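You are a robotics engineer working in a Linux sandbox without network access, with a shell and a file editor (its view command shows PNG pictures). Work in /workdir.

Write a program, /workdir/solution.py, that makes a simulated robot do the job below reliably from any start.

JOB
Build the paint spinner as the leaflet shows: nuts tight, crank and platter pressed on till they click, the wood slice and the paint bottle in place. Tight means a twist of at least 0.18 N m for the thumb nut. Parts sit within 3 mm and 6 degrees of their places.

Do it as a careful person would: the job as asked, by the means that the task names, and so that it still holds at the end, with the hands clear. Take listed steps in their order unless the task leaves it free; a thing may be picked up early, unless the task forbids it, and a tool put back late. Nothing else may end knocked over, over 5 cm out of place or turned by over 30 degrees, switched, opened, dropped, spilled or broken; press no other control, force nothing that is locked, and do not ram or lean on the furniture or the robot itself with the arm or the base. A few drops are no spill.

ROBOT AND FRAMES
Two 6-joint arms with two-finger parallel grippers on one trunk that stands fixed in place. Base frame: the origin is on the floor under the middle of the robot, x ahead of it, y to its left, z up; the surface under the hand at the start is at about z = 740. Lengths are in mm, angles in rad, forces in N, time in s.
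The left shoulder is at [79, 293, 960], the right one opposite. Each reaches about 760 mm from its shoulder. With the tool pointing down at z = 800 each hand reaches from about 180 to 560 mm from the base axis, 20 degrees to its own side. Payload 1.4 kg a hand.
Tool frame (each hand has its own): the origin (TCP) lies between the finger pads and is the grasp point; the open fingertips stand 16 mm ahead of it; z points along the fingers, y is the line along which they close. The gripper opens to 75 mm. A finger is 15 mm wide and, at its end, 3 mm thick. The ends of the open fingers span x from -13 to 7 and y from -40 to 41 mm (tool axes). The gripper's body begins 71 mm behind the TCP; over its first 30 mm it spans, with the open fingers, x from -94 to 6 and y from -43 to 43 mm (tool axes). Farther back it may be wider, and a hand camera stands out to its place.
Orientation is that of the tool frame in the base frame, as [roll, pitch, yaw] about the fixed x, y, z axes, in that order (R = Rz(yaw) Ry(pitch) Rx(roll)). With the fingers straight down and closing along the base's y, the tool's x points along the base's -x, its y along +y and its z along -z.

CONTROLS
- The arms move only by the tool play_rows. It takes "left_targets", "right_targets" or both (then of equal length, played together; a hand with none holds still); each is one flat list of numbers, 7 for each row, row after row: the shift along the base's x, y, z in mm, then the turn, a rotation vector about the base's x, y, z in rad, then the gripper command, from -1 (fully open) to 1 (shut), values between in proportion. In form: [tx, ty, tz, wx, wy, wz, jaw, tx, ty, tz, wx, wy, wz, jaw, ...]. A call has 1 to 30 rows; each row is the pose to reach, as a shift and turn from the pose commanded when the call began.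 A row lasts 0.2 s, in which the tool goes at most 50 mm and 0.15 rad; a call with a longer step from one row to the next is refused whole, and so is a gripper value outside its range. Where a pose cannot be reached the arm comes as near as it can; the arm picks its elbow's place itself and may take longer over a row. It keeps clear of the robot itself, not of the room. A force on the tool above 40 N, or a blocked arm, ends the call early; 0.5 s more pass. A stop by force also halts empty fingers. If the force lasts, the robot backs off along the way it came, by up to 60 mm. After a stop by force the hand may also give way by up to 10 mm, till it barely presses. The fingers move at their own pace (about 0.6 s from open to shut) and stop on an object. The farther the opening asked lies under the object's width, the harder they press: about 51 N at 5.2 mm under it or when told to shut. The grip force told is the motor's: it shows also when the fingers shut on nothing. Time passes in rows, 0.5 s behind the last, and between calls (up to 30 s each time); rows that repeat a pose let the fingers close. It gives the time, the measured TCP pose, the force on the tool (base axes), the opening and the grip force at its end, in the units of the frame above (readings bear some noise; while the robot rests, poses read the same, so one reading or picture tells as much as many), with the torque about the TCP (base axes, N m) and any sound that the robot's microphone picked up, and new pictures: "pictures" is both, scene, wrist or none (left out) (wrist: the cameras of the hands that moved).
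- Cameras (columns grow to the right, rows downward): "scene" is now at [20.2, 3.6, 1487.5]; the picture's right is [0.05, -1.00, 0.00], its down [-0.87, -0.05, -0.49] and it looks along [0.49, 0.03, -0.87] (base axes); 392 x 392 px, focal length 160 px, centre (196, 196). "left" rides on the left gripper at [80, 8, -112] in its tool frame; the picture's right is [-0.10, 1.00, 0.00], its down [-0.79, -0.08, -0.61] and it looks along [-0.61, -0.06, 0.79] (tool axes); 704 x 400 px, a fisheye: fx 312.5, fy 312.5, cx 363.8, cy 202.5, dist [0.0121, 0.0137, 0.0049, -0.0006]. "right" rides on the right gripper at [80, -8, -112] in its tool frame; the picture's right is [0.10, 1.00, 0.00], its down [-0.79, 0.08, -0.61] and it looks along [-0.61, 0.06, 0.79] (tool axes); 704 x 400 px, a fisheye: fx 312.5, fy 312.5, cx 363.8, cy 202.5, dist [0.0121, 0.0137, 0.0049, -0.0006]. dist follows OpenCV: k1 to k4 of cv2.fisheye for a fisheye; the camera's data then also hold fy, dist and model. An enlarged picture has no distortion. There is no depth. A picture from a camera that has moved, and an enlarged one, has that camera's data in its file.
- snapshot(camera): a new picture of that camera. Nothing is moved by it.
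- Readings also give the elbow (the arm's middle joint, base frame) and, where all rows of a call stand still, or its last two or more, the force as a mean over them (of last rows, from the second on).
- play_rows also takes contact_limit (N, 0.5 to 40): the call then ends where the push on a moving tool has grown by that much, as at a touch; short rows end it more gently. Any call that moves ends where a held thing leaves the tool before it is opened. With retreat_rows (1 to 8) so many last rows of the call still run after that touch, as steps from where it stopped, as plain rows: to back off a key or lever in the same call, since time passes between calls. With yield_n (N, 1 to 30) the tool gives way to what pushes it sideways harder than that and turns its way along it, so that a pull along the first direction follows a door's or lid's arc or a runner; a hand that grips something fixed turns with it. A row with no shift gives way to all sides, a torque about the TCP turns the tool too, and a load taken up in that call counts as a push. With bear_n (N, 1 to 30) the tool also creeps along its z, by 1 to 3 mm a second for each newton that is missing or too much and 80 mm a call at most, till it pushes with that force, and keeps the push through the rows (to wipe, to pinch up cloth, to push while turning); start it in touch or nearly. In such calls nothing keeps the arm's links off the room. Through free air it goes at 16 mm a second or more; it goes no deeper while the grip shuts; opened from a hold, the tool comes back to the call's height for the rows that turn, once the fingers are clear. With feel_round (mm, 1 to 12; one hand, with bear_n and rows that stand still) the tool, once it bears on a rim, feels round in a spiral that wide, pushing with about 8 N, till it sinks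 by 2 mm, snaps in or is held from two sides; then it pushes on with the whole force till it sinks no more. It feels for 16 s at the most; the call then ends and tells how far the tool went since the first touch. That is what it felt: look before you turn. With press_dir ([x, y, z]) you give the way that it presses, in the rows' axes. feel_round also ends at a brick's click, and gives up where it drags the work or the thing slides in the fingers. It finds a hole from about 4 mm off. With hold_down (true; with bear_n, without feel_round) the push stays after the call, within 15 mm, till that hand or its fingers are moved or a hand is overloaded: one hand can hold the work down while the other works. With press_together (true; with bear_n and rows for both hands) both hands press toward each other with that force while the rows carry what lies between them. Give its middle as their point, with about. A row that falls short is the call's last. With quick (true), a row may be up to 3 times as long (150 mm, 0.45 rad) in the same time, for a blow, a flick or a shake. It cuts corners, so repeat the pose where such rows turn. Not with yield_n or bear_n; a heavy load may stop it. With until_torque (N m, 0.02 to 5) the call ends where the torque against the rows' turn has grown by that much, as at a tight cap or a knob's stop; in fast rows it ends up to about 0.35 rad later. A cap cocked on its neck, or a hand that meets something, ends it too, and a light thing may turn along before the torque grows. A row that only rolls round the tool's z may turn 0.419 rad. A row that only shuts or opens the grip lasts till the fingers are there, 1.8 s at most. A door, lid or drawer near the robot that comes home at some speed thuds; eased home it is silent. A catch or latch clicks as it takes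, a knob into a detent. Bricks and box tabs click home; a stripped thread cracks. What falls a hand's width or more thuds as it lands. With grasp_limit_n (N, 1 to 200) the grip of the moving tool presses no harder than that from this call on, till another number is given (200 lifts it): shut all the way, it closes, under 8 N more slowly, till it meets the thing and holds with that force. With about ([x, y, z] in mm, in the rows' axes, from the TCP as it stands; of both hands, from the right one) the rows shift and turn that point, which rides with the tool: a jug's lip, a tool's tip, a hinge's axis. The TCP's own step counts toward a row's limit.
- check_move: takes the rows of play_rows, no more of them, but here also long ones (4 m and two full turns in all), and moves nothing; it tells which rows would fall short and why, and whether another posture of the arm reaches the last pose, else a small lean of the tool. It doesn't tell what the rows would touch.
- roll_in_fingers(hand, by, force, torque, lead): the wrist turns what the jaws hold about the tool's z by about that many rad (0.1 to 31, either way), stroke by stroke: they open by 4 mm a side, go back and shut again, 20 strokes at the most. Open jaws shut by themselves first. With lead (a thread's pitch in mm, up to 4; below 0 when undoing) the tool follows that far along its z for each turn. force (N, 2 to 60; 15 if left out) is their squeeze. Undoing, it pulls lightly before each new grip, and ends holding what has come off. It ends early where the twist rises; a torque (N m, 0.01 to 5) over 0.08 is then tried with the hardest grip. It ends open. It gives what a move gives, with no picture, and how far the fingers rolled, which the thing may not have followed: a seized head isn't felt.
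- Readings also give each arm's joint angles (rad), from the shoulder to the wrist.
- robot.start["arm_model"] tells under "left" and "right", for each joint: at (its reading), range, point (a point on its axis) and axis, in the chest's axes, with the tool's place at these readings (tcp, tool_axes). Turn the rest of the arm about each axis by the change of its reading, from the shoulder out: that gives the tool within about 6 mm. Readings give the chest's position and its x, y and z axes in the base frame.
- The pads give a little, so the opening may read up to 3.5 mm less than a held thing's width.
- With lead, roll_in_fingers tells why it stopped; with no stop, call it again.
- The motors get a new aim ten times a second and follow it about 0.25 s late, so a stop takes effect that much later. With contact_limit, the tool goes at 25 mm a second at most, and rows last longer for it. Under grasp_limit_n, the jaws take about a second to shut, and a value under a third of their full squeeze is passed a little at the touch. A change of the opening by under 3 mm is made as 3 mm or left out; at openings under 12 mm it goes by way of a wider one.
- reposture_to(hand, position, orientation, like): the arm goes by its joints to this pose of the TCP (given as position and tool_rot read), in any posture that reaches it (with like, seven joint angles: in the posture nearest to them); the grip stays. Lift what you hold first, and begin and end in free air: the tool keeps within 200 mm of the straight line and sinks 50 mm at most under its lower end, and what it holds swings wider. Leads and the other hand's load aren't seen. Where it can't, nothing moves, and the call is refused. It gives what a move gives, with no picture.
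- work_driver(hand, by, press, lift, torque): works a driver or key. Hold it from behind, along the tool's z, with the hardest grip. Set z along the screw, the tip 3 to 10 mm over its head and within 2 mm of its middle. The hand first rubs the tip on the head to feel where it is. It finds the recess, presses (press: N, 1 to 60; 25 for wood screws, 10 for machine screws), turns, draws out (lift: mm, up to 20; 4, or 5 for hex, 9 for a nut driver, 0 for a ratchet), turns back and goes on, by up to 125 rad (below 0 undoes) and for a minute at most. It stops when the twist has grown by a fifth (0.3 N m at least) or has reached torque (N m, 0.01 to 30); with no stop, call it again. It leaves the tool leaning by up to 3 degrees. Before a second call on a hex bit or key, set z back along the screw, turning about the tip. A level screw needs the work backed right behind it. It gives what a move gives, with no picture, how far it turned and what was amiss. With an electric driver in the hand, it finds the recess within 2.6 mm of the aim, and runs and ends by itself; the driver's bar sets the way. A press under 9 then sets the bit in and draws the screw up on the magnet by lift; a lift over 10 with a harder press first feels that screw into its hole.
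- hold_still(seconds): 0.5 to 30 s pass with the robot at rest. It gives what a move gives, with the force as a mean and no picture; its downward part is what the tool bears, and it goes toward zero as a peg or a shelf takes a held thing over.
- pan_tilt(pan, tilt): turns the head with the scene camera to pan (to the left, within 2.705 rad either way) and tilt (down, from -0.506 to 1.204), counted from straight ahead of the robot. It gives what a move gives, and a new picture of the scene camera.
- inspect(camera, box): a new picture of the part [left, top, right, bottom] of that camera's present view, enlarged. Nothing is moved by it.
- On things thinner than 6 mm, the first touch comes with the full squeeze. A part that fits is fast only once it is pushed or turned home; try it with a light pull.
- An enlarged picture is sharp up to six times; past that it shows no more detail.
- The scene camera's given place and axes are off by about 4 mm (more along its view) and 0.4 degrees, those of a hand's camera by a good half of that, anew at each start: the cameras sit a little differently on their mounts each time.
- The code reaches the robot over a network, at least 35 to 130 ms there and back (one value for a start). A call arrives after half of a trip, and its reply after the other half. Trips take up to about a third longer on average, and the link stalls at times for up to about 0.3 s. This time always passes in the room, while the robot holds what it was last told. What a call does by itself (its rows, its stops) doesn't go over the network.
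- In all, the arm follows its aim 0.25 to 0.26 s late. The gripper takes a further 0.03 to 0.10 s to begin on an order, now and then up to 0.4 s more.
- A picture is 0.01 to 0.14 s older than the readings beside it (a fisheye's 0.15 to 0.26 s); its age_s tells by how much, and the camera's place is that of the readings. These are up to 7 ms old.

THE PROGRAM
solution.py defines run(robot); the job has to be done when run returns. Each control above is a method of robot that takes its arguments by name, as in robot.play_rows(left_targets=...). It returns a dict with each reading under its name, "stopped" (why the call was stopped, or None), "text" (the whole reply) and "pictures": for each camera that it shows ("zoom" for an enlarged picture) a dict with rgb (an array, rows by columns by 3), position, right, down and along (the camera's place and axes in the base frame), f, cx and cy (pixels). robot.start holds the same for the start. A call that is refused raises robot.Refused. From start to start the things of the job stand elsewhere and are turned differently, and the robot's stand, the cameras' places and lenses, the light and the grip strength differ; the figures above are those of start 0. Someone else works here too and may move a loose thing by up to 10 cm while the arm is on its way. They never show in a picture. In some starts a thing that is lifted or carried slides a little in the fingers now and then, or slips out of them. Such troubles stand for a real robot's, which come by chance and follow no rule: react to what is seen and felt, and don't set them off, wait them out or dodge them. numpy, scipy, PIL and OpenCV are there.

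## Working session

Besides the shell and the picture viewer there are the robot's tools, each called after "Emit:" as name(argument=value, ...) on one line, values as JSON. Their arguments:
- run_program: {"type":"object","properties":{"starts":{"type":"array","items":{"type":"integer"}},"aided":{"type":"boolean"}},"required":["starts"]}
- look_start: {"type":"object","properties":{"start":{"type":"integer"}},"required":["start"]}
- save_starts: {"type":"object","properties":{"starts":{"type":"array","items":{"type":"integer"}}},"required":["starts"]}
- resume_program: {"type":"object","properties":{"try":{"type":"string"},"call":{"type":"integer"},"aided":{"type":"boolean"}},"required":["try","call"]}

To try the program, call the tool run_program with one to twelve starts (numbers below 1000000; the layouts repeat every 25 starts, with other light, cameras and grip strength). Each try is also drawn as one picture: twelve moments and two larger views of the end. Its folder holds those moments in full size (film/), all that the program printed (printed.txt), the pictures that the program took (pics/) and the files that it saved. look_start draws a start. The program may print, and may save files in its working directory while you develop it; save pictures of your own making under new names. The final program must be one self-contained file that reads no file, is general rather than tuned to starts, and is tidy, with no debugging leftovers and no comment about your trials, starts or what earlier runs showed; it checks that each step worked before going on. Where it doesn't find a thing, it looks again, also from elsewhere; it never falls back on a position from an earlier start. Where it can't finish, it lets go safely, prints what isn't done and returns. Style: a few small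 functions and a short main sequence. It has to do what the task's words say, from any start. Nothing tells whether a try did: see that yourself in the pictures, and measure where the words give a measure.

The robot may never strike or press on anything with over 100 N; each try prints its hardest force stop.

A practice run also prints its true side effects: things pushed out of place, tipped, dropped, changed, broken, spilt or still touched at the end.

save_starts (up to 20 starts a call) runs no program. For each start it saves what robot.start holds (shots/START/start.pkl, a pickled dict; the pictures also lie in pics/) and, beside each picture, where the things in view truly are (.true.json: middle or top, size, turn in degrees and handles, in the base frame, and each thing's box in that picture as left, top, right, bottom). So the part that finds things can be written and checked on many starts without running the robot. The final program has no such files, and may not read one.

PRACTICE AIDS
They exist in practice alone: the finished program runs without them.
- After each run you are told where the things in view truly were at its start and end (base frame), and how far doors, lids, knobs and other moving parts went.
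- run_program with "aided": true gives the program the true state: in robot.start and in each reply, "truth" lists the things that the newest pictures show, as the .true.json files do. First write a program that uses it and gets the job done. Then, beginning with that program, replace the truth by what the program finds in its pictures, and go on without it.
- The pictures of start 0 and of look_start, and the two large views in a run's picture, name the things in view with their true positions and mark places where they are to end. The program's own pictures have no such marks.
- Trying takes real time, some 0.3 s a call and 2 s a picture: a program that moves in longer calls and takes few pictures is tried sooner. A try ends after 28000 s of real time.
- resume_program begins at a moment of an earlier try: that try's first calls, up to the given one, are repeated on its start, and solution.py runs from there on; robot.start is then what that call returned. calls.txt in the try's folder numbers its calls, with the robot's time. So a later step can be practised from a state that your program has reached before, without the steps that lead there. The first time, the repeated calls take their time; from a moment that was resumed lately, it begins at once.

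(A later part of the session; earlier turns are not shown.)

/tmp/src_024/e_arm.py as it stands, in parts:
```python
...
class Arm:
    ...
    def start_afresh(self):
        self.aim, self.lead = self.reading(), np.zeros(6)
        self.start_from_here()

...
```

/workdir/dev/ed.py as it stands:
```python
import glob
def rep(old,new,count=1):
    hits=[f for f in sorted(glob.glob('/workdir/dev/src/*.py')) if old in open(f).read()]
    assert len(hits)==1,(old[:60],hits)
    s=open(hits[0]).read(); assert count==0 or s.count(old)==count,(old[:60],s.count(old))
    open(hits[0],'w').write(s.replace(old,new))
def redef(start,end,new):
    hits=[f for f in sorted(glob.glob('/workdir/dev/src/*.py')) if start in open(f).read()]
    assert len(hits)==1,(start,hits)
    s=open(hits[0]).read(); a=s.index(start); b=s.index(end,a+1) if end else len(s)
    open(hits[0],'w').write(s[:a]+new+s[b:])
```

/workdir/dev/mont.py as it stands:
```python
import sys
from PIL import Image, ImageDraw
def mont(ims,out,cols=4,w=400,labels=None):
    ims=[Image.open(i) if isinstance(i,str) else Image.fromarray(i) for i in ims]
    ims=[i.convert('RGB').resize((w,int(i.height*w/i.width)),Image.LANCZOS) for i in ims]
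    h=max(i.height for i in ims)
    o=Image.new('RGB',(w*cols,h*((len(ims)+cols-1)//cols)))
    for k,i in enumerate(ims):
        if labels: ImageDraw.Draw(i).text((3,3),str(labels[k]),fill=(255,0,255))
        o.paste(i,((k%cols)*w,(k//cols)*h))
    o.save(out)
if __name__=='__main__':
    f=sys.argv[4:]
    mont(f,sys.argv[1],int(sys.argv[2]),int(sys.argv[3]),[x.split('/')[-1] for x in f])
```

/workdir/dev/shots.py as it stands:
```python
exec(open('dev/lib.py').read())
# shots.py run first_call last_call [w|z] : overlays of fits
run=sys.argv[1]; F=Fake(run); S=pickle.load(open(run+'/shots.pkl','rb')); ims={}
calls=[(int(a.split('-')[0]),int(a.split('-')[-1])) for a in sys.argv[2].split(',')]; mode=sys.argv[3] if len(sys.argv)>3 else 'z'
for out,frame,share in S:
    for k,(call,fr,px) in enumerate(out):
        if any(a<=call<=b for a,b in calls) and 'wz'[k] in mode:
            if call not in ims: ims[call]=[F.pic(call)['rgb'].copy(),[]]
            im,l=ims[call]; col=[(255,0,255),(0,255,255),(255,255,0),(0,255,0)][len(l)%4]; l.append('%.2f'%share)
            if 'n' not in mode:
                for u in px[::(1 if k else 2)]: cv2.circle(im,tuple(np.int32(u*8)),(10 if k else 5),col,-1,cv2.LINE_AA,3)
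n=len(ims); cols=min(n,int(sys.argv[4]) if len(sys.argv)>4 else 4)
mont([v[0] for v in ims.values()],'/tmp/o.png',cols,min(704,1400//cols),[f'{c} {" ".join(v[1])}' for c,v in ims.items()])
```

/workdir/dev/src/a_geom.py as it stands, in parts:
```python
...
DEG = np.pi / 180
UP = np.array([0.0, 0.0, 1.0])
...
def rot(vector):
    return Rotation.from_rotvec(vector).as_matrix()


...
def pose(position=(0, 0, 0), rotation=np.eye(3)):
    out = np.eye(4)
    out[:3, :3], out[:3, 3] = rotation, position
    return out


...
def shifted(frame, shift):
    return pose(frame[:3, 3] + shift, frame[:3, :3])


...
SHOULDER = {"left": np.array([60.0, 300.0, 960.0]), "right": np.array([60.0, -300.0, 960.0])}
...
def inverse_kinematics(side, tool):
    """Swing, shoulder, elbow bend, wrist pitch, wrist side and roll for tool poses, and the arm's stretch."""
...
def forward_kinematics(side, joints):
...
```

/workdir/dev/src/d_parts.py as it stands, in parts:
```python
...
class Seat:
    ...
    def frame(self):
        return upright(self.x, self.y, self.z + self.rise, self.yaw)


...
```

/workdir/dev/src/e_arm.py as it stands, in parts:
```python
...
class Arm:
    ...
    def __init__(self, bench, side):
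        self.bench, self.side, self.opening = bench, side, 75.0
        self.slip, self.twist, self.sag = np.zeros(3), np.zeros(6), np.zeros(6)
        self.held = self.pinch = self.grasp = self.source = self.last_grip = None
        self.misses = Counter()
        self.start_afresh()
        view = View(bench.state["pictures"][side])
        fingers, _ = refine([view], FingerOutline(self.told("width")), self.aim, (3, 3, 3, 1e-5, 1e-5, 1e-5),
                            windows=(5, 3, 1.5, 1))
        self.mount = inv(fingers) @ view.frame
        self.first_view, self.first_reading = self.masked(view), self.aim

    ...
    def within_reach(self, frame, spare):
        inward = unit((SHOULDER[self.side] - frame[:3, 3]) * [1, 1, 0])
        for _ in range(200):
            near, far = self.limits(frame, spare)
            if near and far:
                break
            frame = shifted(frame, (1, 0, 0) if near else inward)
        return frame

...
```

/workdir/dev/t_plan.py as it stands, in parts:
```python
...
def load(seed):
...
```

View /tmp/o.png

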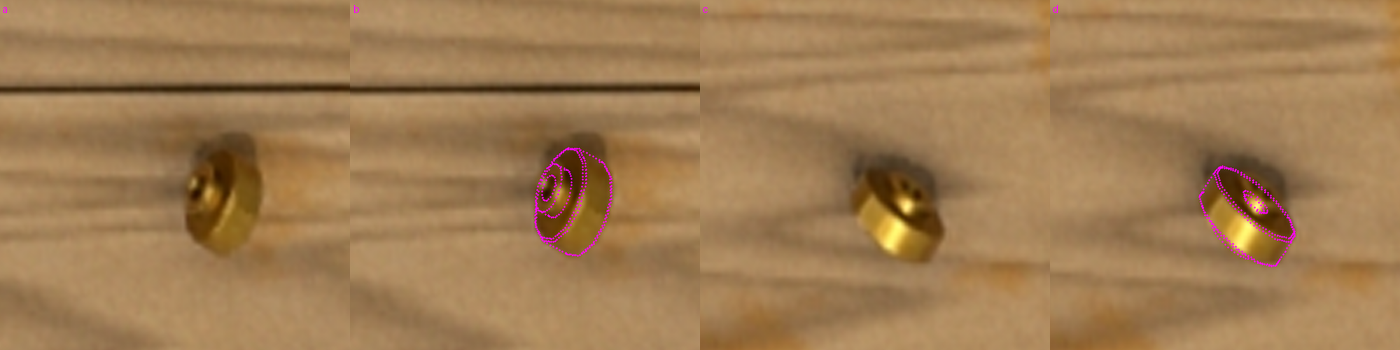

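```bash
cd /workdir; cat > /tmp/a.py <<'E'
exec(open('/workdir/dev/lib.py').read())
import re
def rd(r,s): return pose(r[s+'_position'],Rotation.from_euler('xyz',r[s+'_tool_rot']).as_matrix())
runs=sorted(glob.glob('runs/030_start2*'))+sorted(glob.glob('runs/024_start*'))
bins=[0,380,440,470,485,495,503,520]
print(bins)
for n,run in enumerate(runs):
    L=pickle.load(open(run+'/log.pkl','rb'))[0]
    D=[]
    for line in open(run+'/notes.txt'):
        if ' settle ' not in line: continue
        i=int(line.split()[0]); a=[np.array(x.split(),float) for x in re.findall(r'\[([^\]]*)\]',line)]
        e=L[i]; side='left' if 'left_targets' in e[1] else 'right'
        T=rd(e[2],side); j,s=inverse_kinematics(side,T)
        if np.abs(a[2]).max()>8.1: continue
        G=pose(T[:3,3]+a[0],rot(a[1]*DEG)@T[:3,:3]); jg,sg=inverse_kinematics(side,G)
        _,sc=inverse_kinematics(side,forward_kinematics(side,jg+a[2]*1e-3))
        D.append((i,side=='left',s,sc-s))
    D=np.array(D)
    if not len(D): continue
    for k in (1,0):
        d=D[D[:,1]==k]
        print(run[-3:],'LR'[1-k],' '.join('%5.1f'%np.median(d[m,3]) if (m:=(d[:,2]>a)&(d[:,2]<=b)).any() else '    .' for a,b in zip(bins,bins[1:])),'| by time',' '.join('%5.1f'%np.median(d[m,3]) if (m:=(d[:,0]>a)&(d[:,0]<=a+150)).any() else '    .' for a in range(0,1500,150)))
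E
python /tmp/a.py
```

```text
[0, 380, 440, 470, 485, 495, 503, 520]
200 L   0.8   3.0  -0.1     .  -0.1   0.1     . | by time   0.2   0.3   0.7   1.6   3.2     .  -0.4     .     .     .
200 R   1.2   0.6   0.9   1.2   1.3     .   0.1 | by time   0.6   0.1   0.9   0.6   3.2   1.3   0.6     .     .     .
201 L   0.8   0.1  -0.5  -0.4  -0.1   0.4     . | by time  -0.2   0.2   0.3   0.4   1.1     .  -1.2   0.8     .     .
201 R   0.7   0.1  -0.1  -0.8  -0.4     .     . | by time     .     .   0.3   1.0     .   0.1  -0.2   0.0     .     .
202 L   0.7   0.3  -0.1  -0.4   0.6  -1.0     . | by time   0.9   0.5   0.3   1.4   0.4     .  -1.0  -0.7  -0.6     .
202 R   2.9   3.4   2.7   3.8   3.9   3.2     . | by time     .     .     .   0.8   0.9   3.5   3.4   3.7   3.2   3.0
203 L   1.1   1.0   0.7   0.4  -0.0  -0.2     . | by time   0.7   0.7   0.5   0.9   0.9     .   0.6     .     .     .
203 R   3.2   1.4   1.6  -0.9   0.6  -0.0     . | by time   0.4   2.6   2.0   2.1   3.5   3.1   0.1   0.2     .     .
204 L   0.1   0.4   0.5   0.1     .  -0.6     . | by time   0.8  -0.2   0.3   0.1     .   0.4     .     .     .     .
204 R   1.3   0.7   1.1   1.7   1.3   1.1     . | by time   0.2   1.0   0.4   1.0   1.2   1.7   1.3   1.2     .     .
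206 L   0.3  -0.5   0.1   0.5  -0.2  -0.2     . | by time   0.5   0.3  -0.1   0.2   0.2  -1.0  -2.4  -1.8     .     .
206 R  -0.3   2.0   1.3   0.4   0.2     .     . | by time   0.3     .     .   1.3   2.3   1.7   0.7  -0.7     .     .
207 L   1.4   1.2   0.6   0.6  -0.1  -0.1   1.9 | by time   0.8   0.6   0.3   1.2   0.7  -1.0     .     .     .     .
207 R   0.9   0.9   0.6   0.1     .     .     . | by time   0.4     .   0.7   1.0   0.9   0.1   0.9     .     .     .
208 L   0.6   0.6   0.7   0.7   0.8   0.5   0.3 | by time   0.7   0.5   0.7   0.8   1.1   1.1  -1.2  -2.3  -1.3     .
208 R   0.3   0.2   0.3   1.7  -0.2  -0.2     . | by time     .     .     .     .  -0.2   0.3   0.2   0.2   0.5     .
209 L   1.7  -2.3  -1.9   2.0   0.8     .     . | by time   0.7   1.1   0.6  -2.6  -2.6     .   3.7     .     .     .
209 R   0.3   0.7  -0.3  -0.1   0.3  -0.2     . | by time  -0.5     .   1.1   0.3   0.9   0.2   0.2  -0.4     .     .
210 L   1.0   0.6   0.5   0.7   1.6     .     . | by time   0.6   0.7   0.8   1.2   0.6  -3.2     .     .     .     .
210 R   1.2   1.3   0.3     .     .   0.8  -0.2 | by time   0.9   0.5   1.4   0.6   1.4   0.4   0.6   2.3     .     .
211 L   0.6   0.3   0.3  -0.2     .  -0.2  -0.3 | by time   0.2   0.3   0.3   0.7     .   0.3     .     .     .     .
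211 R   0.3   1.3   0.1   0.3   1.1   1.4     . | by time     .     .   1.5   0.3   1.5   0.3   0.0     .     .     .
175 L   1.6   1.1   1.4     .   1.1   0.2  -0.5 | by time   0.4   1.3   1.8   3.6   1.5     .  -0.9     .     .     .
175 R   1.7   0.7   0.3   0.5   0.8   1.1   0.2 | by time  -0.0   0.6  -0.0   0.5     .   1.1   2.2     .     .     .
176 L   1.2   0.5  -0.1   0.7   1.0  -0.3     . | by time   0.6   0.7  -0.1   2.0     .  -0.1   1.6     .     .     .
176 R  -0.3   0.4  -0.1  -0.3  -0.5     .     . | by time     .     .     .   0.0   0.6  -0.7  -0.2     .     .     .
177 L   0.3   0.3   0.6  -0.5  -0.6   0.4  -0.7 | by time   0.3   0.1   0.0   0.3     .   0.3   0.2     .     .     .
177 R   0.9     .   1.5   0.3   1.1  -0.1     . | by time     .     .     .     .   1.4  -0.2   0.6   0.9     .     .
178 L     .     .  -0.5   0.3  -0.3  -0.2  -0.4 | by time  -0.2   0.2  -0.3     .     .     .     .     .     .     .
178 R     .  -0.6   0.1     .     .     .     . | by time   0.0     .     .     .     .     .     .     .     .     .
179 L   3.6   1.0   0.5  -0.1     .   2.4     . | by time   1.2   2.1   1.1   0.7   0.6     .   0.7     .     .     .
179 R  -1.2  -0.0  -0.2  -0.3  -0.1  -2.1     . | by time   0.3  -0.5  -0.1  -0.1  -1.2  -1.7  -0.1   0.2     .     .
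181 L   1.0   0.7   0.2   0.6   1.0     .     . | by time   0.2   0.4   1.1   0.8   0.0  -0.3   0.1     .     .     .
181 R   0.8   0.6   0.3  -0.2     .     .     . | by time   0.5     .     .  -0.7   0.8   0.6   0.1  -0.4     .     .
184 L   2.1   1.2   1.9   1.5   2.4     .     . | by time   1.2   1.7   2.7     .     .     .     .     .     .     .
184 R   0.3   1.2  -0.1     .     .     .     . | by time   0.6     .     .     .     .     .     .     .     .     .
185 L   0.6   0.6   0.4     .  -0.2     .     . | by time   1.0   0.4   0.4   0.8   0.0  -0.8     .     .     .     .
185 R   0.9   1.4   0.6   1.7     .   0.5   0.2 | by time   0.2   0.9   0.2   1.0   1.8   1.0   0.9   0.4     .     .
187 L   0.5   0.6   0.3   0.1     .     .     . | by time   0.2   0.2   0.9   0.6     .   1.6     .     .     .     .
187 R   1.6   1.3   0.5   0.3  -0.2     .     . | by time   0.2     .   1.0   2.4   1.6   0.7   0.3     .     .     .
189 L   1.7   0.8   1.0   0.3   0.5   0.3  -1.4 | by time   0.7   0.9   0.7     .   1.9   1.2   0.3   0.7     .     .
189 R  -0.5   0.8  -0.8  -1.5     .     .     . | by time     .     .     .   0.8     .  -1.4  -0.6  -1.7     .     .
197 L  -0.0  -0.7   1.4   0.0     .  -0.4   0.3 | by time  -0.3   0.2   0.3   0.0     .     .     .     .     .     .
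197 R   0.9   0.4   0.6  -0.2   0.0   0.2   1.6 | by time   0.5   0.3   0.7   0.5   0.9   1.0   0.4     .     .     .
198 L   0.9   0.4   0.2  -0.5  -0.1     .     . | by time   0.9   0.6   0.7   1.0   0.1  -0.5  -1.0     .     .     .
198 R   2.3   1.5   0.6   0.9   1.5   1.4     . | by time   0.5     .   1.0   0.4     .   1.6   1.5     .     .     .
```

```bash
cd /workdir; cat > /tmp/a.py <<'E'
exec(open('/workdir/dev/lib.py').read())
import re
def rd(r,s): return pose(r[s+'_position'],Rotation.from_euler('xyz',r[s+'_tool_rot']).as_matrix())
for run in sorted(glob.glob('runs/030_start2*')):
    L=pickle.load(open(run+'/log.pkl','rb'))[0]
    aim={s:rd(L[0][2],s) for s in SHOULDER}
    S={}
    for line in open(run+'/notes.txt'):
        if ' settle ' in line: S[int(line.split()[0])]=[np.array(x.split(),float) for x in re.findall(r'\[([^\]]*)\]',line)]
    seg={s:[] for s in SHOULDER}
    def flush():
        for s in SHOULDER:
            if len(seg[s])>2: print('    resid',s,len(seg[s]),np.median(seg[s],axis=0))
            seg[s]=[]
    print(run)
    for i,e in enumerate(L):
        if i and e[0]=='play_rows':
            side='left' if 'left_targets' in e[1] else 'right'
            t=np.reshape(e[1][side+'_targets'],(-1,7))[-1]; a=aim[side]
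            aim[side]=pose(a[:3,3]+t[:3],rot(t[3:6])@a[:3,:3]); r=e[2]
            if r['stopped']:
                flush()
                other='left' if side=='right' else 'right'
                aim[side]=rd(r,side)
                print('  stop',i,side,'idle aim-read',(aim[other]-rd(r,other))[:3,3],'idle moved',(rd(r,other)-rd(L[i-1][2] if 'left_position' in L[i-1][2] else r,other))[:3,3])
            if i in S and np.abs(S[i][2]).max()<8.1:
                a=S[i]; T=rd(r,side); G=pose(T[:3,3]+a[0],rot(a[1]*DEG)@T[:3,:3]); jg,_=inverse_kinematics(side,G)
                seg[side].append((forward_kinematics(side,jg+a[2]*1e-3)-T)[:3,3])
    flush()
E
python /tmp/a.py
```

```text
runs/030_start200
    resid left 51 [ 1.38 -0.14  1.25]
    resid right 33 [0.95 0.8  1.77]
  stop 570 right idle aim-read [ 2.92 -0.5   0.52] idle moved [-0.2  0.1  0. ]
    resid left 26 [ 3.73 -0.63  1.51]
  stop 729 left idle aim-read [ 0.8   0.56 -1.08] idle moved [ 0.  -0.1  0. ]
    resid left 10 [ 0.4  -0.6   2.08]
    resid right 33 [2.28 0.95 0.92]
runs/030_start201
    resid left 57 [ 1.65 -0.24  0.96]
  stop 413 left idle aim-read [ 0.32 -1.56 -0.05] idle moved [0. 0. 0.]
    resid left 29 [ 2.02 -0.17  1.31]
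  stop 740 left idle aim-read [ 0.06 -0.54 -0.6 ] idle moved [0.1 0.  0. ]
    resid right 26 [1.32 0.12 1.49]
  stop 900 right idle aim-read [-1.38  0.29 -0.25] idle moved [ 0.5 -0.2  0. ]
    resid left 9 [ 0.38 -0.69  0.49]
    resid right 35 [0.87 0.54 2.46]
runs/030_start202
    resid left 70 [1.97 0.08 1.84]
  stop 547 left idle aim-read [1.95 0.44 0.06] idle moved [0.1 0.  0. ]
    resid left 20 [ 1.34 -0.8   1.77]
    resid right 10 [2.15 0.87 2.06]
  stop 733 left idle aim-read [ 3.55  2.51 -0.32] idle moved [-0.1 -0.2  0. ]
    resid left 21 [0.34 0.09 1.2 ]
    resid right 138 [3.97 2.16 0.84]
runs/030_start203
    resid left 12 [ 0.67 -0.6   0.7 ]
    resid right 6 [0.95 0.85 0.55]
  stop 188 left idle aim-read [1.21 0.01 0.59] idle moved [ 0.1  0.1 -0.1]
    resid left 48 [ 1.36 -0.78  1.86]
    resid right 26 [1.92 0.36 0.81]
  stop 637 left idle aim-read [ 2.15 -0.84 -0.14] idle moved [-0.1  0.   0. ]
    resid right 81 [ 3.   -0.34  1.06]
  stop 855 right idle aim-read [ 0.67 -0.11 -1.66] idle moved [0.  0.1 0. ]
    resid right 36 [0.51 1.02 1.98]
runs/030_start204
    resid left 43 [ 1.01 -0.5   1.75]
    resid right 32 [1.31 0.43 1.31]
  stop 598 left idle aim-read [-0.74  1.38 -0.4 ] idle moved [0.2 0.  0. ]
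    resid right 30 [0.91 1.28 1.51]
  stop 767 right idle aim-read [ 1.8  -0.55 -0.96] idle moved [-0.1  0.1  0. ]
    resid right 68 [1.28 1.51 1.7 ]
runs/030_start205
runs/030_start206
    resid left 82 [1.23 0.45 1.4 ]
    resid right 11 [1.48 0.13 0.88]
  stop 644 left idle aim-read [2.02 0.   1.07] idle moved [-0.1  0.   0. ]
    resid right 48 [2.45 0.33 1.96]
  stop 826 right idle aim-read [-2.56  0.61  0.4 ] idle moved [0. 0. 0.]
    resid left 22 [-1.55  0.73  2.82]
    resid right 34 [1.3  0.35 1.91]
runs/030_start207
    resid left 53 [ 1.64 -0.37  1.96]
    resid right 16 [1.71 1.09 1.5 ]
  stop 533 left idle aim-read [-0.19  0.11 -1.99] idle moved [ 0.  -0.1  0. ]
    resid right 23 [1.89 0.77 0.19]
  stop 687 right idle aim-read [-0.22  0.52 -1.59] idle moved [0.1 0.1 0. ]
    resid left 7 [ 0.34  0.45 -0.61]
    resid right 38 [1.48 0.48 1.68]
runs/030_start208
    resid left 121 [ 1.68 -0.44  1.45]
    resid right 5 [-0.07 -0.42  1.3 ]
  stop 847 left idle aim-read [-0.1  -0.84 -0.48] idle moved [0.1 0.1 0. ]
    resid right 33 [ 1.4  -0.35  1.71]
  stop 1014 right idle aim-read [-1.94  1.76 -0.97] idle moved [0.  0.1 0. ]
    resid left 16 [-1.1   0.72  0.48]
    resid right 28 [1.03 0.78 2.47]
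runs/030_start209
    resid left 32 [ 1.91 -0.44  2.28]
    resid right 15 [2.1  0.3  1.73]
  stop 386 right idle aim-read [-2.53  3.1  -3.88] idle moved [0. 0. 0.]
    resid left 45 [-0.82  2.28 -2.19]
    resid right 11 [1.9  1.42 2.24]
  stop 638 left idle aim-read [ 4.    1.27 -0.33] idle moved [ 0.  -0.1  0. ]
    resid right 3 [4.29 0.75 0.46]
  stop 667 right idle aim-read [ 1.09  0.2  -0.2 ] idle moved [0. 0. 0.]
    resid right 30 [1.34 0.29 1.32]
  stop 911 right idle aim-read [ 1.29  0.2  -0.1 ] idle moved [0. 0. 0.]
    resid left 3 [ 3.12  0.55 -1.19]
    resid right 26 [0.83 1.09 1.28]
runs/030_start210
    resid left 50 [1.41 0.1  1.54]
    resid right 32 [1.5  1.02 1.6 ]
  stop 636 left idle aim-read [ 0.25 -1.46 -1.12] idle moved [0.1 0.1 0. ]
    resid right 25 [ 2.02 -0.52  0.14]
  stop 793 right idle aim-read [-2.35  1.57 -0.14] idle moved [0. 0. 0.]
    resid left 4 [-2.37  2.4  -0.16]
    resid right 61 [1.09 1.54 1.87]
runs/030_start211
    resid left 81 [ 0.76 -0.76  1.33]
    resid right 4 [1.75 0.54 2.02]
  stop 587 left idle aim-read [0.87 0.36 0.75] idle moved [-0.1  0.   0. ]
    resid right 30 [1.83 0.68 2.09]
  stop 761 right idle aim-read [ 0.38 -1.06 -0.52] idle moved [0. 0. 0.]
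    resid right 38 [1.19 1.08 2.11]
```

```bash
cd /workdir; cat > /tmp/e.py <<'E'
exec(open('dev/ed.py').read())
rep("""                self.start_afresh()
                raise Stopped""","""                for arm in self.bench.arms:    # a stop sets both arms' commands to their readings
                    arm.start_afresh()
                raise Stopped""")
rep("""            frame = shifted(frame, (1, 0, 0) if near else inward)""","""            frame = shifted(frame, (1, 0, 0) if near else -UP if frame[2, 3] > SHOULDER[self.side][2] else inward)""")
E
python /tmp/e.py; grep -n -E "SETBACK|CARRY|RETRY|SIDE|TEXT" runs/030_start201/notes.txt | cut -c1-170| sed -n 8,50p; awk '$1>=405 && $1<=520' runs/030_start201/notes.txt | cut -c1-170
```

```text
193: 262 CARRY small gear left 0.00 True [270.  105.1] [399.2  32.3] 1.77
220: 294 CARRY sleeve left 0.00 True [345.1 274.8] [396.9 203. ] 2.21
250: 329 CARRY sleeve left 37.00 True [627.1  75.7] [400. -41.] 9.10
279: 363 CARRY cover left 0.00 True [377.9 479.4] [398.9  81.7] 1.94
307: 397 CARRY thumb nut left 30.00 True [ 286.8 -253.2] [396.9 202.4] 6.65
319: 413   TEXT stopped in row 12 (left hand): the held thing left the tool; the commanded pose is now the measured one
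320: 413 SETBACK stopped in row 12 (left hand): the held thing left the tool; the commanded pose is now the measured one
321: 413 RETRY 2
325: 432  SIDE thumb nut [ 499.6 -453.9] 0 [140.   31.2  86.1] 1.52
328: 437  SIDE thumb nut [328.8 -93.1] 2 [ 71.1   3.7 146.5] 1.35
329: 437 CARRY thumb nut right 47.00 False [328.8 -93.1] [ 320. -240.] 37.37
335: 446 SETBACK the thumb nut is not where it was
336: 446 RETRY 3
340: 465  SIDE thumb nut [ 499.6 -453.9] 0 [141.8  37.5  87.8] 1.53
343: 470  SIDE thumb nut [328.8 -93.2] 2 [ 72.1   5.5 145.1] 1.34
344: 470 CARRY thumb nut right 47.00 False [328.8 -93.2] [ 320. -240.] 38.00
350: 479 SETBACK the thumb nut is not where it was
351: 479 RETRY 4
355: 498  SIDE thumb nut [ 499.6 -453.9] 0 [139.2  34.8  88.9] 1.52
358: 503  SIDE thumb nut [328.9 -93.2] 2 [ 74.1   7.8 144.5] 1.34
359: 503 CARRY thumb nut left 42.00 False [328.9 -93.2] [400. 400.] 38.03
378: 546  SIDE thumb nut [ 499.7 -453.9] 0 [139.6  33.3  88.2] 1.52
381: 551  SIDE thumb nut [402.3 411.8] 1 [ -4.4 100.7  -3.7] 1.23
382: 551 CARRY thumb nut left 32.00 False [402.3 411.8] [440. 440.] 4.64
399: 591  SIDE thumb nut [ 499.6 -453.9] 0 [140.9  34.1  91.9] 1.50
402: 596  SIDE thumb nut [447.3 437.9] 0 [139.3  10.8  80.1] 1.51
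407: 600 CARRY thumb nut left 0.00 True [447.3 437.9] [396.5 203. ] 1.25
496: 740   TEXT stopped in row 12 (left hand): the torque grew by the amount asked; the commanded pose is now the measured one
507: 752 CARRY thumb nut right 0.00 True [ 499.6 -453.9] [399.3 -39.9] 1.43
604: 900   TEXT stopped in row 8 (right hand): the torque grew by the amount asked; the commanded pose is now the measured one
615: 912 CARRY crank right 30.00 True [ 281.9 -449.9] [399.7 143.2] 7.97
667: 973   TEXT heard: snap
673: 978 CARRY splash guard right 10.00 True [ 537.2 -235. ] [397.2  34.4] 2.48
728:1040 CARRY platter right 42.00 False [636.  -14.9] [ 520. -210.] 10.59
747:1069 CARRY platter right 10.00 True [ 522.3 -209.3] [397.6  34.7] 3.10
785:1115   TEXT heard: snap
791:1120 CARRY wood slice left 10.00 True [ 328.9 -133.3] [397.4  34.9] 2.62
817:1151 CARRY paint bottle right 30.00 True [ 414.6 -373.8] [348.8 -28.2] 6.89
 405   fix 405 ((295), 321) [-12.5   1.4  -0.9] [-3.4  0.2  1.8]
 406   see thumb nut [-0. -0.  0.] -0.08 ev0.66 0.84
 407   settle [ 1.4  1.4 -2.9] [ 0.3 -0.  -0.1] [ 0.8 -4.3 -2.1 -3.3  0.6  0. ]
 408   settle [-1.2  1.7 -0.6] [0.4 0.3 0.2] [ 1.3 -3.1 -2.6 -3.1  0.6 -1. ]
 409  width 23.60 60.00 [-1.8, 2.1, 0.4]
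 411   fix 411 ((251), 270) [-13.1   2.3  -0.9] [-3.5  0.2  1.7]
 412   see thumb nut [0.5 0.3 0.2] -13.67 ev0.59 0.63
 412  picked [ 1.   1.3 -0.7] [ 6.8  0.3 11.6]
 413   TEXT stopped in row 12 (left hand): the held thing left the tool; the commanded pose is now the measured one
 413 SETBACK stopped in row 12 (left hand): the held thing left the tool; the commanded pose is now the measured one
 413 RETRY 2
 428 survey 9 [393.2  81.2] -89.21
 428 WORK point to push on right 0.00 1.70
 431   fix 431 ((325), 335) [  4.7 -12.3  -0.6] [ 1.1  3.1 -2.9]
 432  SIDE thumb nut [ 499.6 -453.9] 0 [140.   31.2  86.1] 1.52
 432 WORK point to push on right 0.00 0.93
 436   fix 436 ((313), 321) [10.  -9.2 -2.2] [ 1.4  1.9 -2.8]
 437  SIDE thumb nut [328.8 -93.1] 2 [ 71.1   3.7 146.5] 1.35
 437 CARRY thumb nut right 47.00 False [328.8 -93.1] [ 320. -240.] 37.37
 440   fix 440 ((165), 168) [  7.5 -11.2  -0.8] [ 0.7  1.8 -2.7]
 441   see thumb nut [ 0.1 -0.2 -0. ] -16.39 ev0.11 0.51
 442   settle [ 2.5 -1.3  1.3] [ 0.2 -0.2 -0.4] [0. 0. 0. 0. 0. 0.]
 445   fix 445 ((37), 37) [  8.2 -12.1  -0.9] [ 0.8  1.8 -2.4]
 446   see thumb nut [0.3 7.6 0.1] -13.64 ev0.05 0.56
 446 SETBACK the thumb nut is not where it was
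 446 RETRY 3
 461 survey 9 [393.1  81.1] -89.22
 461 WORK point to push on right 0.00 1.64
 464   fix 464 ((318), 326) [  5.  -12.1  -0.3] [ 1.2  3.1 -2.9]
 465  SIDE thumb nut [ 499.6 -453.9] 0 [141.8  37.5  87.8] 1.53
 465 WORK point to push on right 0.00 0.93
 469   fix 469 ((308), 320) [  9.9 -10.1  -2.1] [ 1.3  1.8 -2.8]
 470  SIDE thumb nut [328.8 -93.2] 2 [ 72.1   5.5 145.1] 1.34
 470 CARRY thumb nut right 47.00 False [328.8 -93.2] [ 320. -240.] 38.00
 473   fix 473 ((159), 164) [  7.4 -11.5  -0.9] [ 0.6  1.8 -2.8]
 474   see thumb nut [ 0.3  0.9 -0.1] -19.81 ev0.11 0.54
 475   settle [ 2.2 -1.2 -0.7] [-0.1 -0.1 -0.2] [0. 0. 0. 0. 0. 0.]
 478   fix 478 ((46), 46) [  8.1 -11.3  -0.8] [ 1.   1.6 -2.3]
 479   see thumb nut [ 1.6  0.2 -0.1] -4.17 ev0.04 0.61
 479 SETBACK the thumb nut is not where it was
 479 RETRY 4
 494 survey 9 [393.1  81.1] -89.22
 494 WORK point to push on right 0.00 1.64
 497   fix 497 ((325), 337) [  5.2 -11.3  -0.6] [ 1.2  3.  -2.8]
 498  SIDE thumb nut [ 499.6 -453.9] 0 [139.2  34.8  88.9] 1.52
 498 WORK point to push on right 0.00 0.93
 502   fix 502 ((314), 323) [ 9.7 -9.5 -2.2] [ 1.3  1.8 -2.7]
 503  SIDE thumb nut [328.9 -93.2] 2 [ 74.1   7.8 144.5] 1.34
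 503 CARRY thumb nut left 42.00 False [328.9 -93.2] [400. 400.] 38.03
 508   fix 508 ((127), 129) [-13.1   3.    2. ] [-3.8  0.4  2. ]
 509   see thumb nut [ 0.  -0.1  0.2] 0.02 ev0.62 0.60
 510   settle [-1.  -0.7 -0.1] [-0.3  0.3 -0.2] [ 1.3 -3.1 -2.6 -3.1  0.6 -1. ]
 513   fix 513 ((89), 89) [-12.1   2.3   2.2] [-3.6  0.3  1.7]
 514   see thumb nut [-0.1  1.   0.3] 1.44 ev0.46 0.43
 515   settle [-0.4 -0.4 -0.3] [ 0.1 -0.1  0.2] [ 1.3 -3.1 -2.6 -3.1  0.6 -1. ]
 516  width 22.90 60.10 [0.9, -0.3, 0.4]
 518   fix 518 ((74), 74) [-11.8   3.    2.2] [-3.6  0.3  1.8]
 519   see thumb nut [ 1.4 -0.6  0.4] 4.47 ev0.34 0.45
 519  picked [-1.4 -0.8 -0. ] [-4.  -0.9 -2.2]
```

```bash
cd /workdir; python dev/shots.py runs/030_start201 441,446,474,479 z 4; cat dev/src/c_shape.py | sed -n 1,400p
```

```text
# ---------------------------------------------------------------- shapes, and fitting them to pictures

def circle(radius, x=0.0, y=0.0, corners=48, first=0.0):
    turns = first + np.arange(corners) * 2 * np.pi / corners
    return np.c_[x + radius * np.cos(turns), y + radius * np.sin(turns)]


def rectangle(length, width):
    corners = np.array([[1, -1], [1, 1], [-1, 1], [-1, -1]]) * [length / 2, width / 2]
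    return np.linspace(corners, np.roll(corners, -1, axis=0), 6, endpoint=False, axis=1).reshape(-1, 2)


def box_points(*spans, step=np.inf):
    return np.array(list(itertools.product(*(np.linspace(a, b, 2 + int(abs(b - a) // step)) for a, b in spans))))


def cog(teeth, *flank):
    """A gear's outline from one tooth flank, given as (radius, half thickness) from root to tip."""
    tooth = [(r, -w) for r, w in flank] + list(flank[::-1])
    return np.vstack([tooth @ rot(-UP * 2 * np.pi * k / teeth)[:2, :2] for k in range(teeth)])


class Layer:
    """An anticlockwise outline, less its holes, that stands between two heights. A thin one shows its top rim only."""

    CELL, BORDER = 0.25, 20

    def __init__(self, low, high, outline, *holes):
        self.low, self.high, self.loops = low, high, [outline] + [hole[::-1] for hole in holes]
        self.hull = np.vstack([np.c_[outline, 0 * outline[:, 0] + z] for z in (low, high)])
        self.corner = outline.min(axis=0) - self.BORDER
        inside = np.zeros(np.int32((outline.max(axis=0) + self.BORDER - self.corner) / self.CELL) + 1, np.uint8)
        cv2.fillPoly(inside, [np.int32((loop - self.corner)[:, ::-1] / self.CELL * 8) for loop in self.loops], 1, shift=3)
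        self.flat = self.CELL * (cv2.distanceTransform(1 - inside, cv2.DIST_L2, 5) - cv2.distanceTransform(inside, cv2.DIST_L2, 5))

    def moved(self, frame):
        loops = [loop @ frame[:2, :2].T + frame[:2, 3] for loop in self.loops]
        return Layer(self.low + frame[2, 3], self.high + frame[2, 3], loops[0], *(hole[::-1] for hole in loops[1:]))

    def level_gap(self, points):
        cell = np.clip(np.int32((points[..., :2] - self.corner) / self.CELL + 0.5), 0, np.array(self.flat.shape) - 1)
        return self.flat[cell[..., 0], cell[..., 1]]

    def gap(self, points):
        """Distance from the layer or what lies under it."""
        return np.maximum(self.level_gap(points), points[..., 2] - self.high)

    def hides(self, points, eye, margin):
        heights = np.linspace(self.low, self.high, int((self.high - self.low) / 1.2) + 2)
        part = (heights - points[:, 2:]) / (eye[2] - points[:, 2:])
        crossings = points[:, None, :2] + part[..., None] * (eye - points)[:, None, :2]
        return ((self.level_gap(crossings) < margin) & (part > 0) & (part < 1)).any(axis=1)

    def edges(self, eye, spacing):
        """Rows of point, tangent and outward direction along the rims and down the outline as seen from eye."""
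        rows = []
        for loop in self.loops:
            sides = np.roll(loop, -1, axis=0) - loop
            ends = np.r_[0, np.cumsum(np.linalg.norm(sides, axis=1))]
            along = np.arange(spacing / 2, ends[-1], spacing)
            k = np.searchsorted(ends, along) - 1
            out = np.c_[unit(sides)[:, ::-1] * [1, -1], 0 * ends[1:]]
            points = loop[k] + unit(sides[k]) * (along - ends[k])[:, None]
            for z in (self.high, self.low)[:1 + (self.high - self.low > 1.1)]:
                rows.append(np.c_[points, 0 * k + z, unit(sides[k]), 0 * k, out[k] + UP * np.sign(eye[2] - z)])
            facing = ((eye[:2] - loop) * out[:, :2]).sum(axis=1) > 0
            if loop is self.loops[0] and self.high - self.low > 1.1:
                for k in np.flatnonzero(facing != np.roll(facing, 1)):
                    rows += [[[*loop[k], z, *UP, *unit(out[k] + out[k - 1])]]
                             for z in np.arange(self.low + spacing / 2, self.high, spacing)]
        return np.vstack(rows)


class Shape:
    def __init__(self, *layers):
        self.layers = layers
        self.height = max(layer.high for layer in layers)
        self.hull = np.vstack([layer.hull for layer in layers])
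        self.radius = np.linalg.norm(self.hull[:, :2], axis=1).max()

    def hides(self, frame, points, eye, margin):
        """Which of these points the shape, at this pose, hides from the eye."""
        points, eye = apply(inv(frame), points), apply(inv(frame), eye)
        return np.any([layer.hides(points, eye, margin) for layer in self.layers], axis=0)

    def footprint(self):
        """Level points that fill the shape's outline."""
        points = box_points(*zip(self.hull.min(axis=0)[:2], self.hull.max(axis=0)[:2]), (0, 0), step=12)[::2]
        inside = np.min([layer.gap(points) for layer in self.layers], axis=0) < 0.5
        return np.vstack([points[inside], max(self.layers, key=lambda layer: layer.flat.size).hull[::6] * [1, 1, 0]])

    def all_edges(self, eye, spacing):
        return np.vstack([layer.edges(eye, spacing) for layer in self.layers])

    def edges(self, frame, view, others=(), spacing=1.5):
        """Points and tangents, in the shape's frame, of the edges that the view shows."""
        eye = view.frame[:3, 3]
        rows = self.all_edges(apply(inv(frame), eye), spacing)
        rows = rows[view.sees(view.project(apply(frame, rows[:, :3])))]
        rows = rows[~self.hides(frame, apply(frame, rows[:, :3] + 0.4 * rows[:, 6:]), eye, 0)]
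        for other in others:
            rows = rows[~other.shape.hides(other.frame, apply(frame, rows[:, :3] + 1.2 * rows[:, 6:]), eye, 0.8)]
        return rows[:, :3], rows[:, 3:6]


class Tipped(Shape):
    """A shape that has been turned and now rests on another side. Rest is its pose over the middle of that side."""

    def __init__(self, shape, turn):
        hull = shape.hull @ turn.T
        self.whole, self.rest = shape, pose(-(hull.min(axis=0) + hull.max(axis=0) * [1, 1, 0]) / [2, 2, 1], turn)
        pieces = [np.float32(apply(self.rest, layer.hull)) for layer in shape.layers]
        super().__init__(*(Layer(piece[:, 2].min(), piece[:, 2].max(), cv2.convexHull(piece[:, :2].copy())[:, 0])
                           for piece in pieces))

    def hides(self, frame, points, eye, margin):
        points, eye = apply(inv(frame @ self.rest), points), apply(inv(frame @ self.rest), eye)
        rays, span = unit(eye - points), np.linalg.norm(self.whole.hull, axis=1).max()
        along = np.maximum(-(points * rays).sum(axis=1, keepdims=True) - span, 0) + np.arange(0, 2 * span, 0.8)
        way = points[:, None] + along[..., None] * rays[:, None]
        return np.any([(layer.gap(way) < margin) & (way[..., 2] > layer.low) for layer in self.whole.layers], axis=(0, 2))

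    def all_edges(self, eye, spacing):
        rows = self.whole.all_edges(apply(inv(self.rest), eye), spacing).reshape(-1, 3, 3) @ self.rest[:3, :3].T
        rows[:, 0] += self.rest[:3, 3]
        return rows.reshape(-1, 9)


def edge_normals(view, points, tangents):
    pixels = view.project(points)
    return pixels, unit(view.project(points + 0.1 * tangents) - pixels)[:, ::-1] * [1, -1]


def scale_at(view, frame):
    return view.focal / np.linalg.norm(frame[:3, 3] - view.frame[:3, 3])


def doubled(normals):
    x, y = normals.T
    return np.c_[x * x - y * y, 2 * x * y]


def edge_directions(view, scale):
    """For each pixel the doubled angle of the edge there, as a vector as long as the edge is clear (0 to 1)."""
    gx, gy = (cv2.Scharr(view.tones(scale), cv2.CV_32F, *axis) / 32 * max(1, 0.3 * scale) for axis in ((1, 0), (0, 1)))
    xx, yy, xy = (gx * gx).sum(axis=2), (gy * gy).sum(axis=2), (gx * gy).sum(axis=2)
    return blur(np.dstack([xx - yy, 2 * xy]) / (xx + yy + 0.05 ** 2)[..., None], max(0.5, 0.3 * scale))


def search(view, shape, frame, reach, turns=(0.0,), others=(), directions=None):
    """The best of the shape's level shifts and turns, and how well its edges match there."""
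    if directions is None:
        directions = edge_directions(view, scale_at(view, frame))
    steps = np.arange(-reach, reach + 0.1, 1.0)
    shifts = np.array([(x, y, 0) for x in steps for y in steps])
    best = (-1.0, frame)
    for turn in turns:
        turned = frame @ upright(0, 0, 0, turn)
        points, tangents = shape.edges(turned, view, others, max(1.5, shape.radius / 25))
        if len(points) < 10:
            continue
        points = apply(turned, points)
        _, normals = edge_normals(view, points, tangents @ turned[:3, :3].T)
        scores = (view.sample(directions, view.project(points + shifts[:, None])) * doubled(normals)).sum(axis=2).mean(axis=1)
        if scores.max() > best[0]:
            best = scores.max(), shifted(turned, shifts[scores.argmax()])
    return best


def agreement(view, shape, frame, others):
    """For each edge point of the shape, how well the picture's edge there runs like it (up to 1), and its normal."""
    points, tangents = shape.edges(frame, view, others)
    if len(points) < 12:
        return np.zeros(1), np.zeros((1, 2))
    pixels, normals = edge_normals(view, apply(frame, points), tangents @ frame[:3, :3].T)
    return (view.sample(edge_directions(view, scale_at(view, frame)), pixels[None])[0] * doubled(normals)).sum(axis=1), normals


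def evidence(views, shape, frame, others=()):
    """The agreement in the best of the pictures, taken over the edges of the direction that fits worst."""
    agreements = [agreement(view, shape, frame, others) for view in views]
    return max(np.linalg.eigvals(np.linalg.solve(normals.T @ normals + np.eye(2), normals.T * scores @ normals)).real.min()
               for scores, normals in agreements)


def edge_misses(view, image, points, tangents, window):
    """How far, in mm across each edge, the picture shows it from where it is expected; how the miss changes as
    the point moves; and how clear the edge is."""
    pixels, normals = edge_normals(view, points, tangents)
    change = np.stack([((view.project(points + 0.1 * axis) - pixels) * normals).sum(axis=1) * 10 for axis in np.eye(3)], 1)
    scale = np.linalg.norm(change, axis=1) + 1e-6
    across = np.arange(-16, 17) / 12 * window
    lines = pixels[:, None] + normals[:, None] * (scale[:, None] * across)[..., None]
    beside = (normals[:, ::-1] * [1, -1] * scale[:, None] * 0.4)[:, None]
    profile = sum(view.sample(image, lines + k * beside) for k in (-1, 0, 1)) / 3
    slope = np.linalg.norm(profile[:, 2:] - profile[:, :-2], axis=2) / (window / 6 * np.minimum(scale, 3.3))[:, None]
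    peaks = (slope[:, 1:-1] >= slope[:, 2:]) & (slope[:, 1:-1] > slope[:, :-2])
    k = (peaks * np.sqrt(slope[:, 1:-1]) * np.exp(-(across[2:-2] / window) ** 2)).argmax(axis=1)
    left, middle, right = (slope[np.arange(len(k)), k + n] for n in range(3))
    miss = across[k + 2] + window / 24 * np.clip((right - left) / (2 * middle - left - right + 1e-9), -1, 1)
    clear = middle ** 2 / (middle ** 2 + 0.03 ** 2) * peaks.any(axis=1) * view.sees(lines[np.arange(len(k)), k + 2])
    return miss, change / scale[:, None], clear


def refine(views, shape, frame, prior, others=(), windows=(2.0, 1.2, 0.8)):
    """Fit the shape's edges; prior gives the freedom of shift and turn. Returns the pose and the share matched."""
    pivot, offset, share = frame[:3, 3], np.zeros(6), 0.0
    images = [view.tones(scale_at(view, frame)) for view in views]
    for window in windows:
        rows, misses, clears = [], [], []
        for view, image in zip(views, images):
            points, tangents = shape.edges(frame, view, others, 1.0)
            if len(points):
                points = apply(frame, points)
                miss, change, clear = edge_misses(view, image, points, tangents @ frame[:3, :3].T, window)
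                rows.append((change[:, None] @ motion_jacobian(points, pivot))[:, 0] * np.sqrt(clear)[:, None])
                misses.append(miss * np.sqrt(clear))
                clears.append(clear)
        if not rows:
            return frame, 0.0
        step, weight, _ = robust_step(np.vstack(rows), np.concatenate(misses), 0.1 + 0.15 * window, np.array(prior), offset)
        frame, offset, share = nudged(frame, step, pivot), offset + step, np.mean(weight * np.concatenate(clears))
    return frame, share


ON_TABLE = (1.0, 1.0, 1e-4, 1e-6, 1e-6, 0.05)
```

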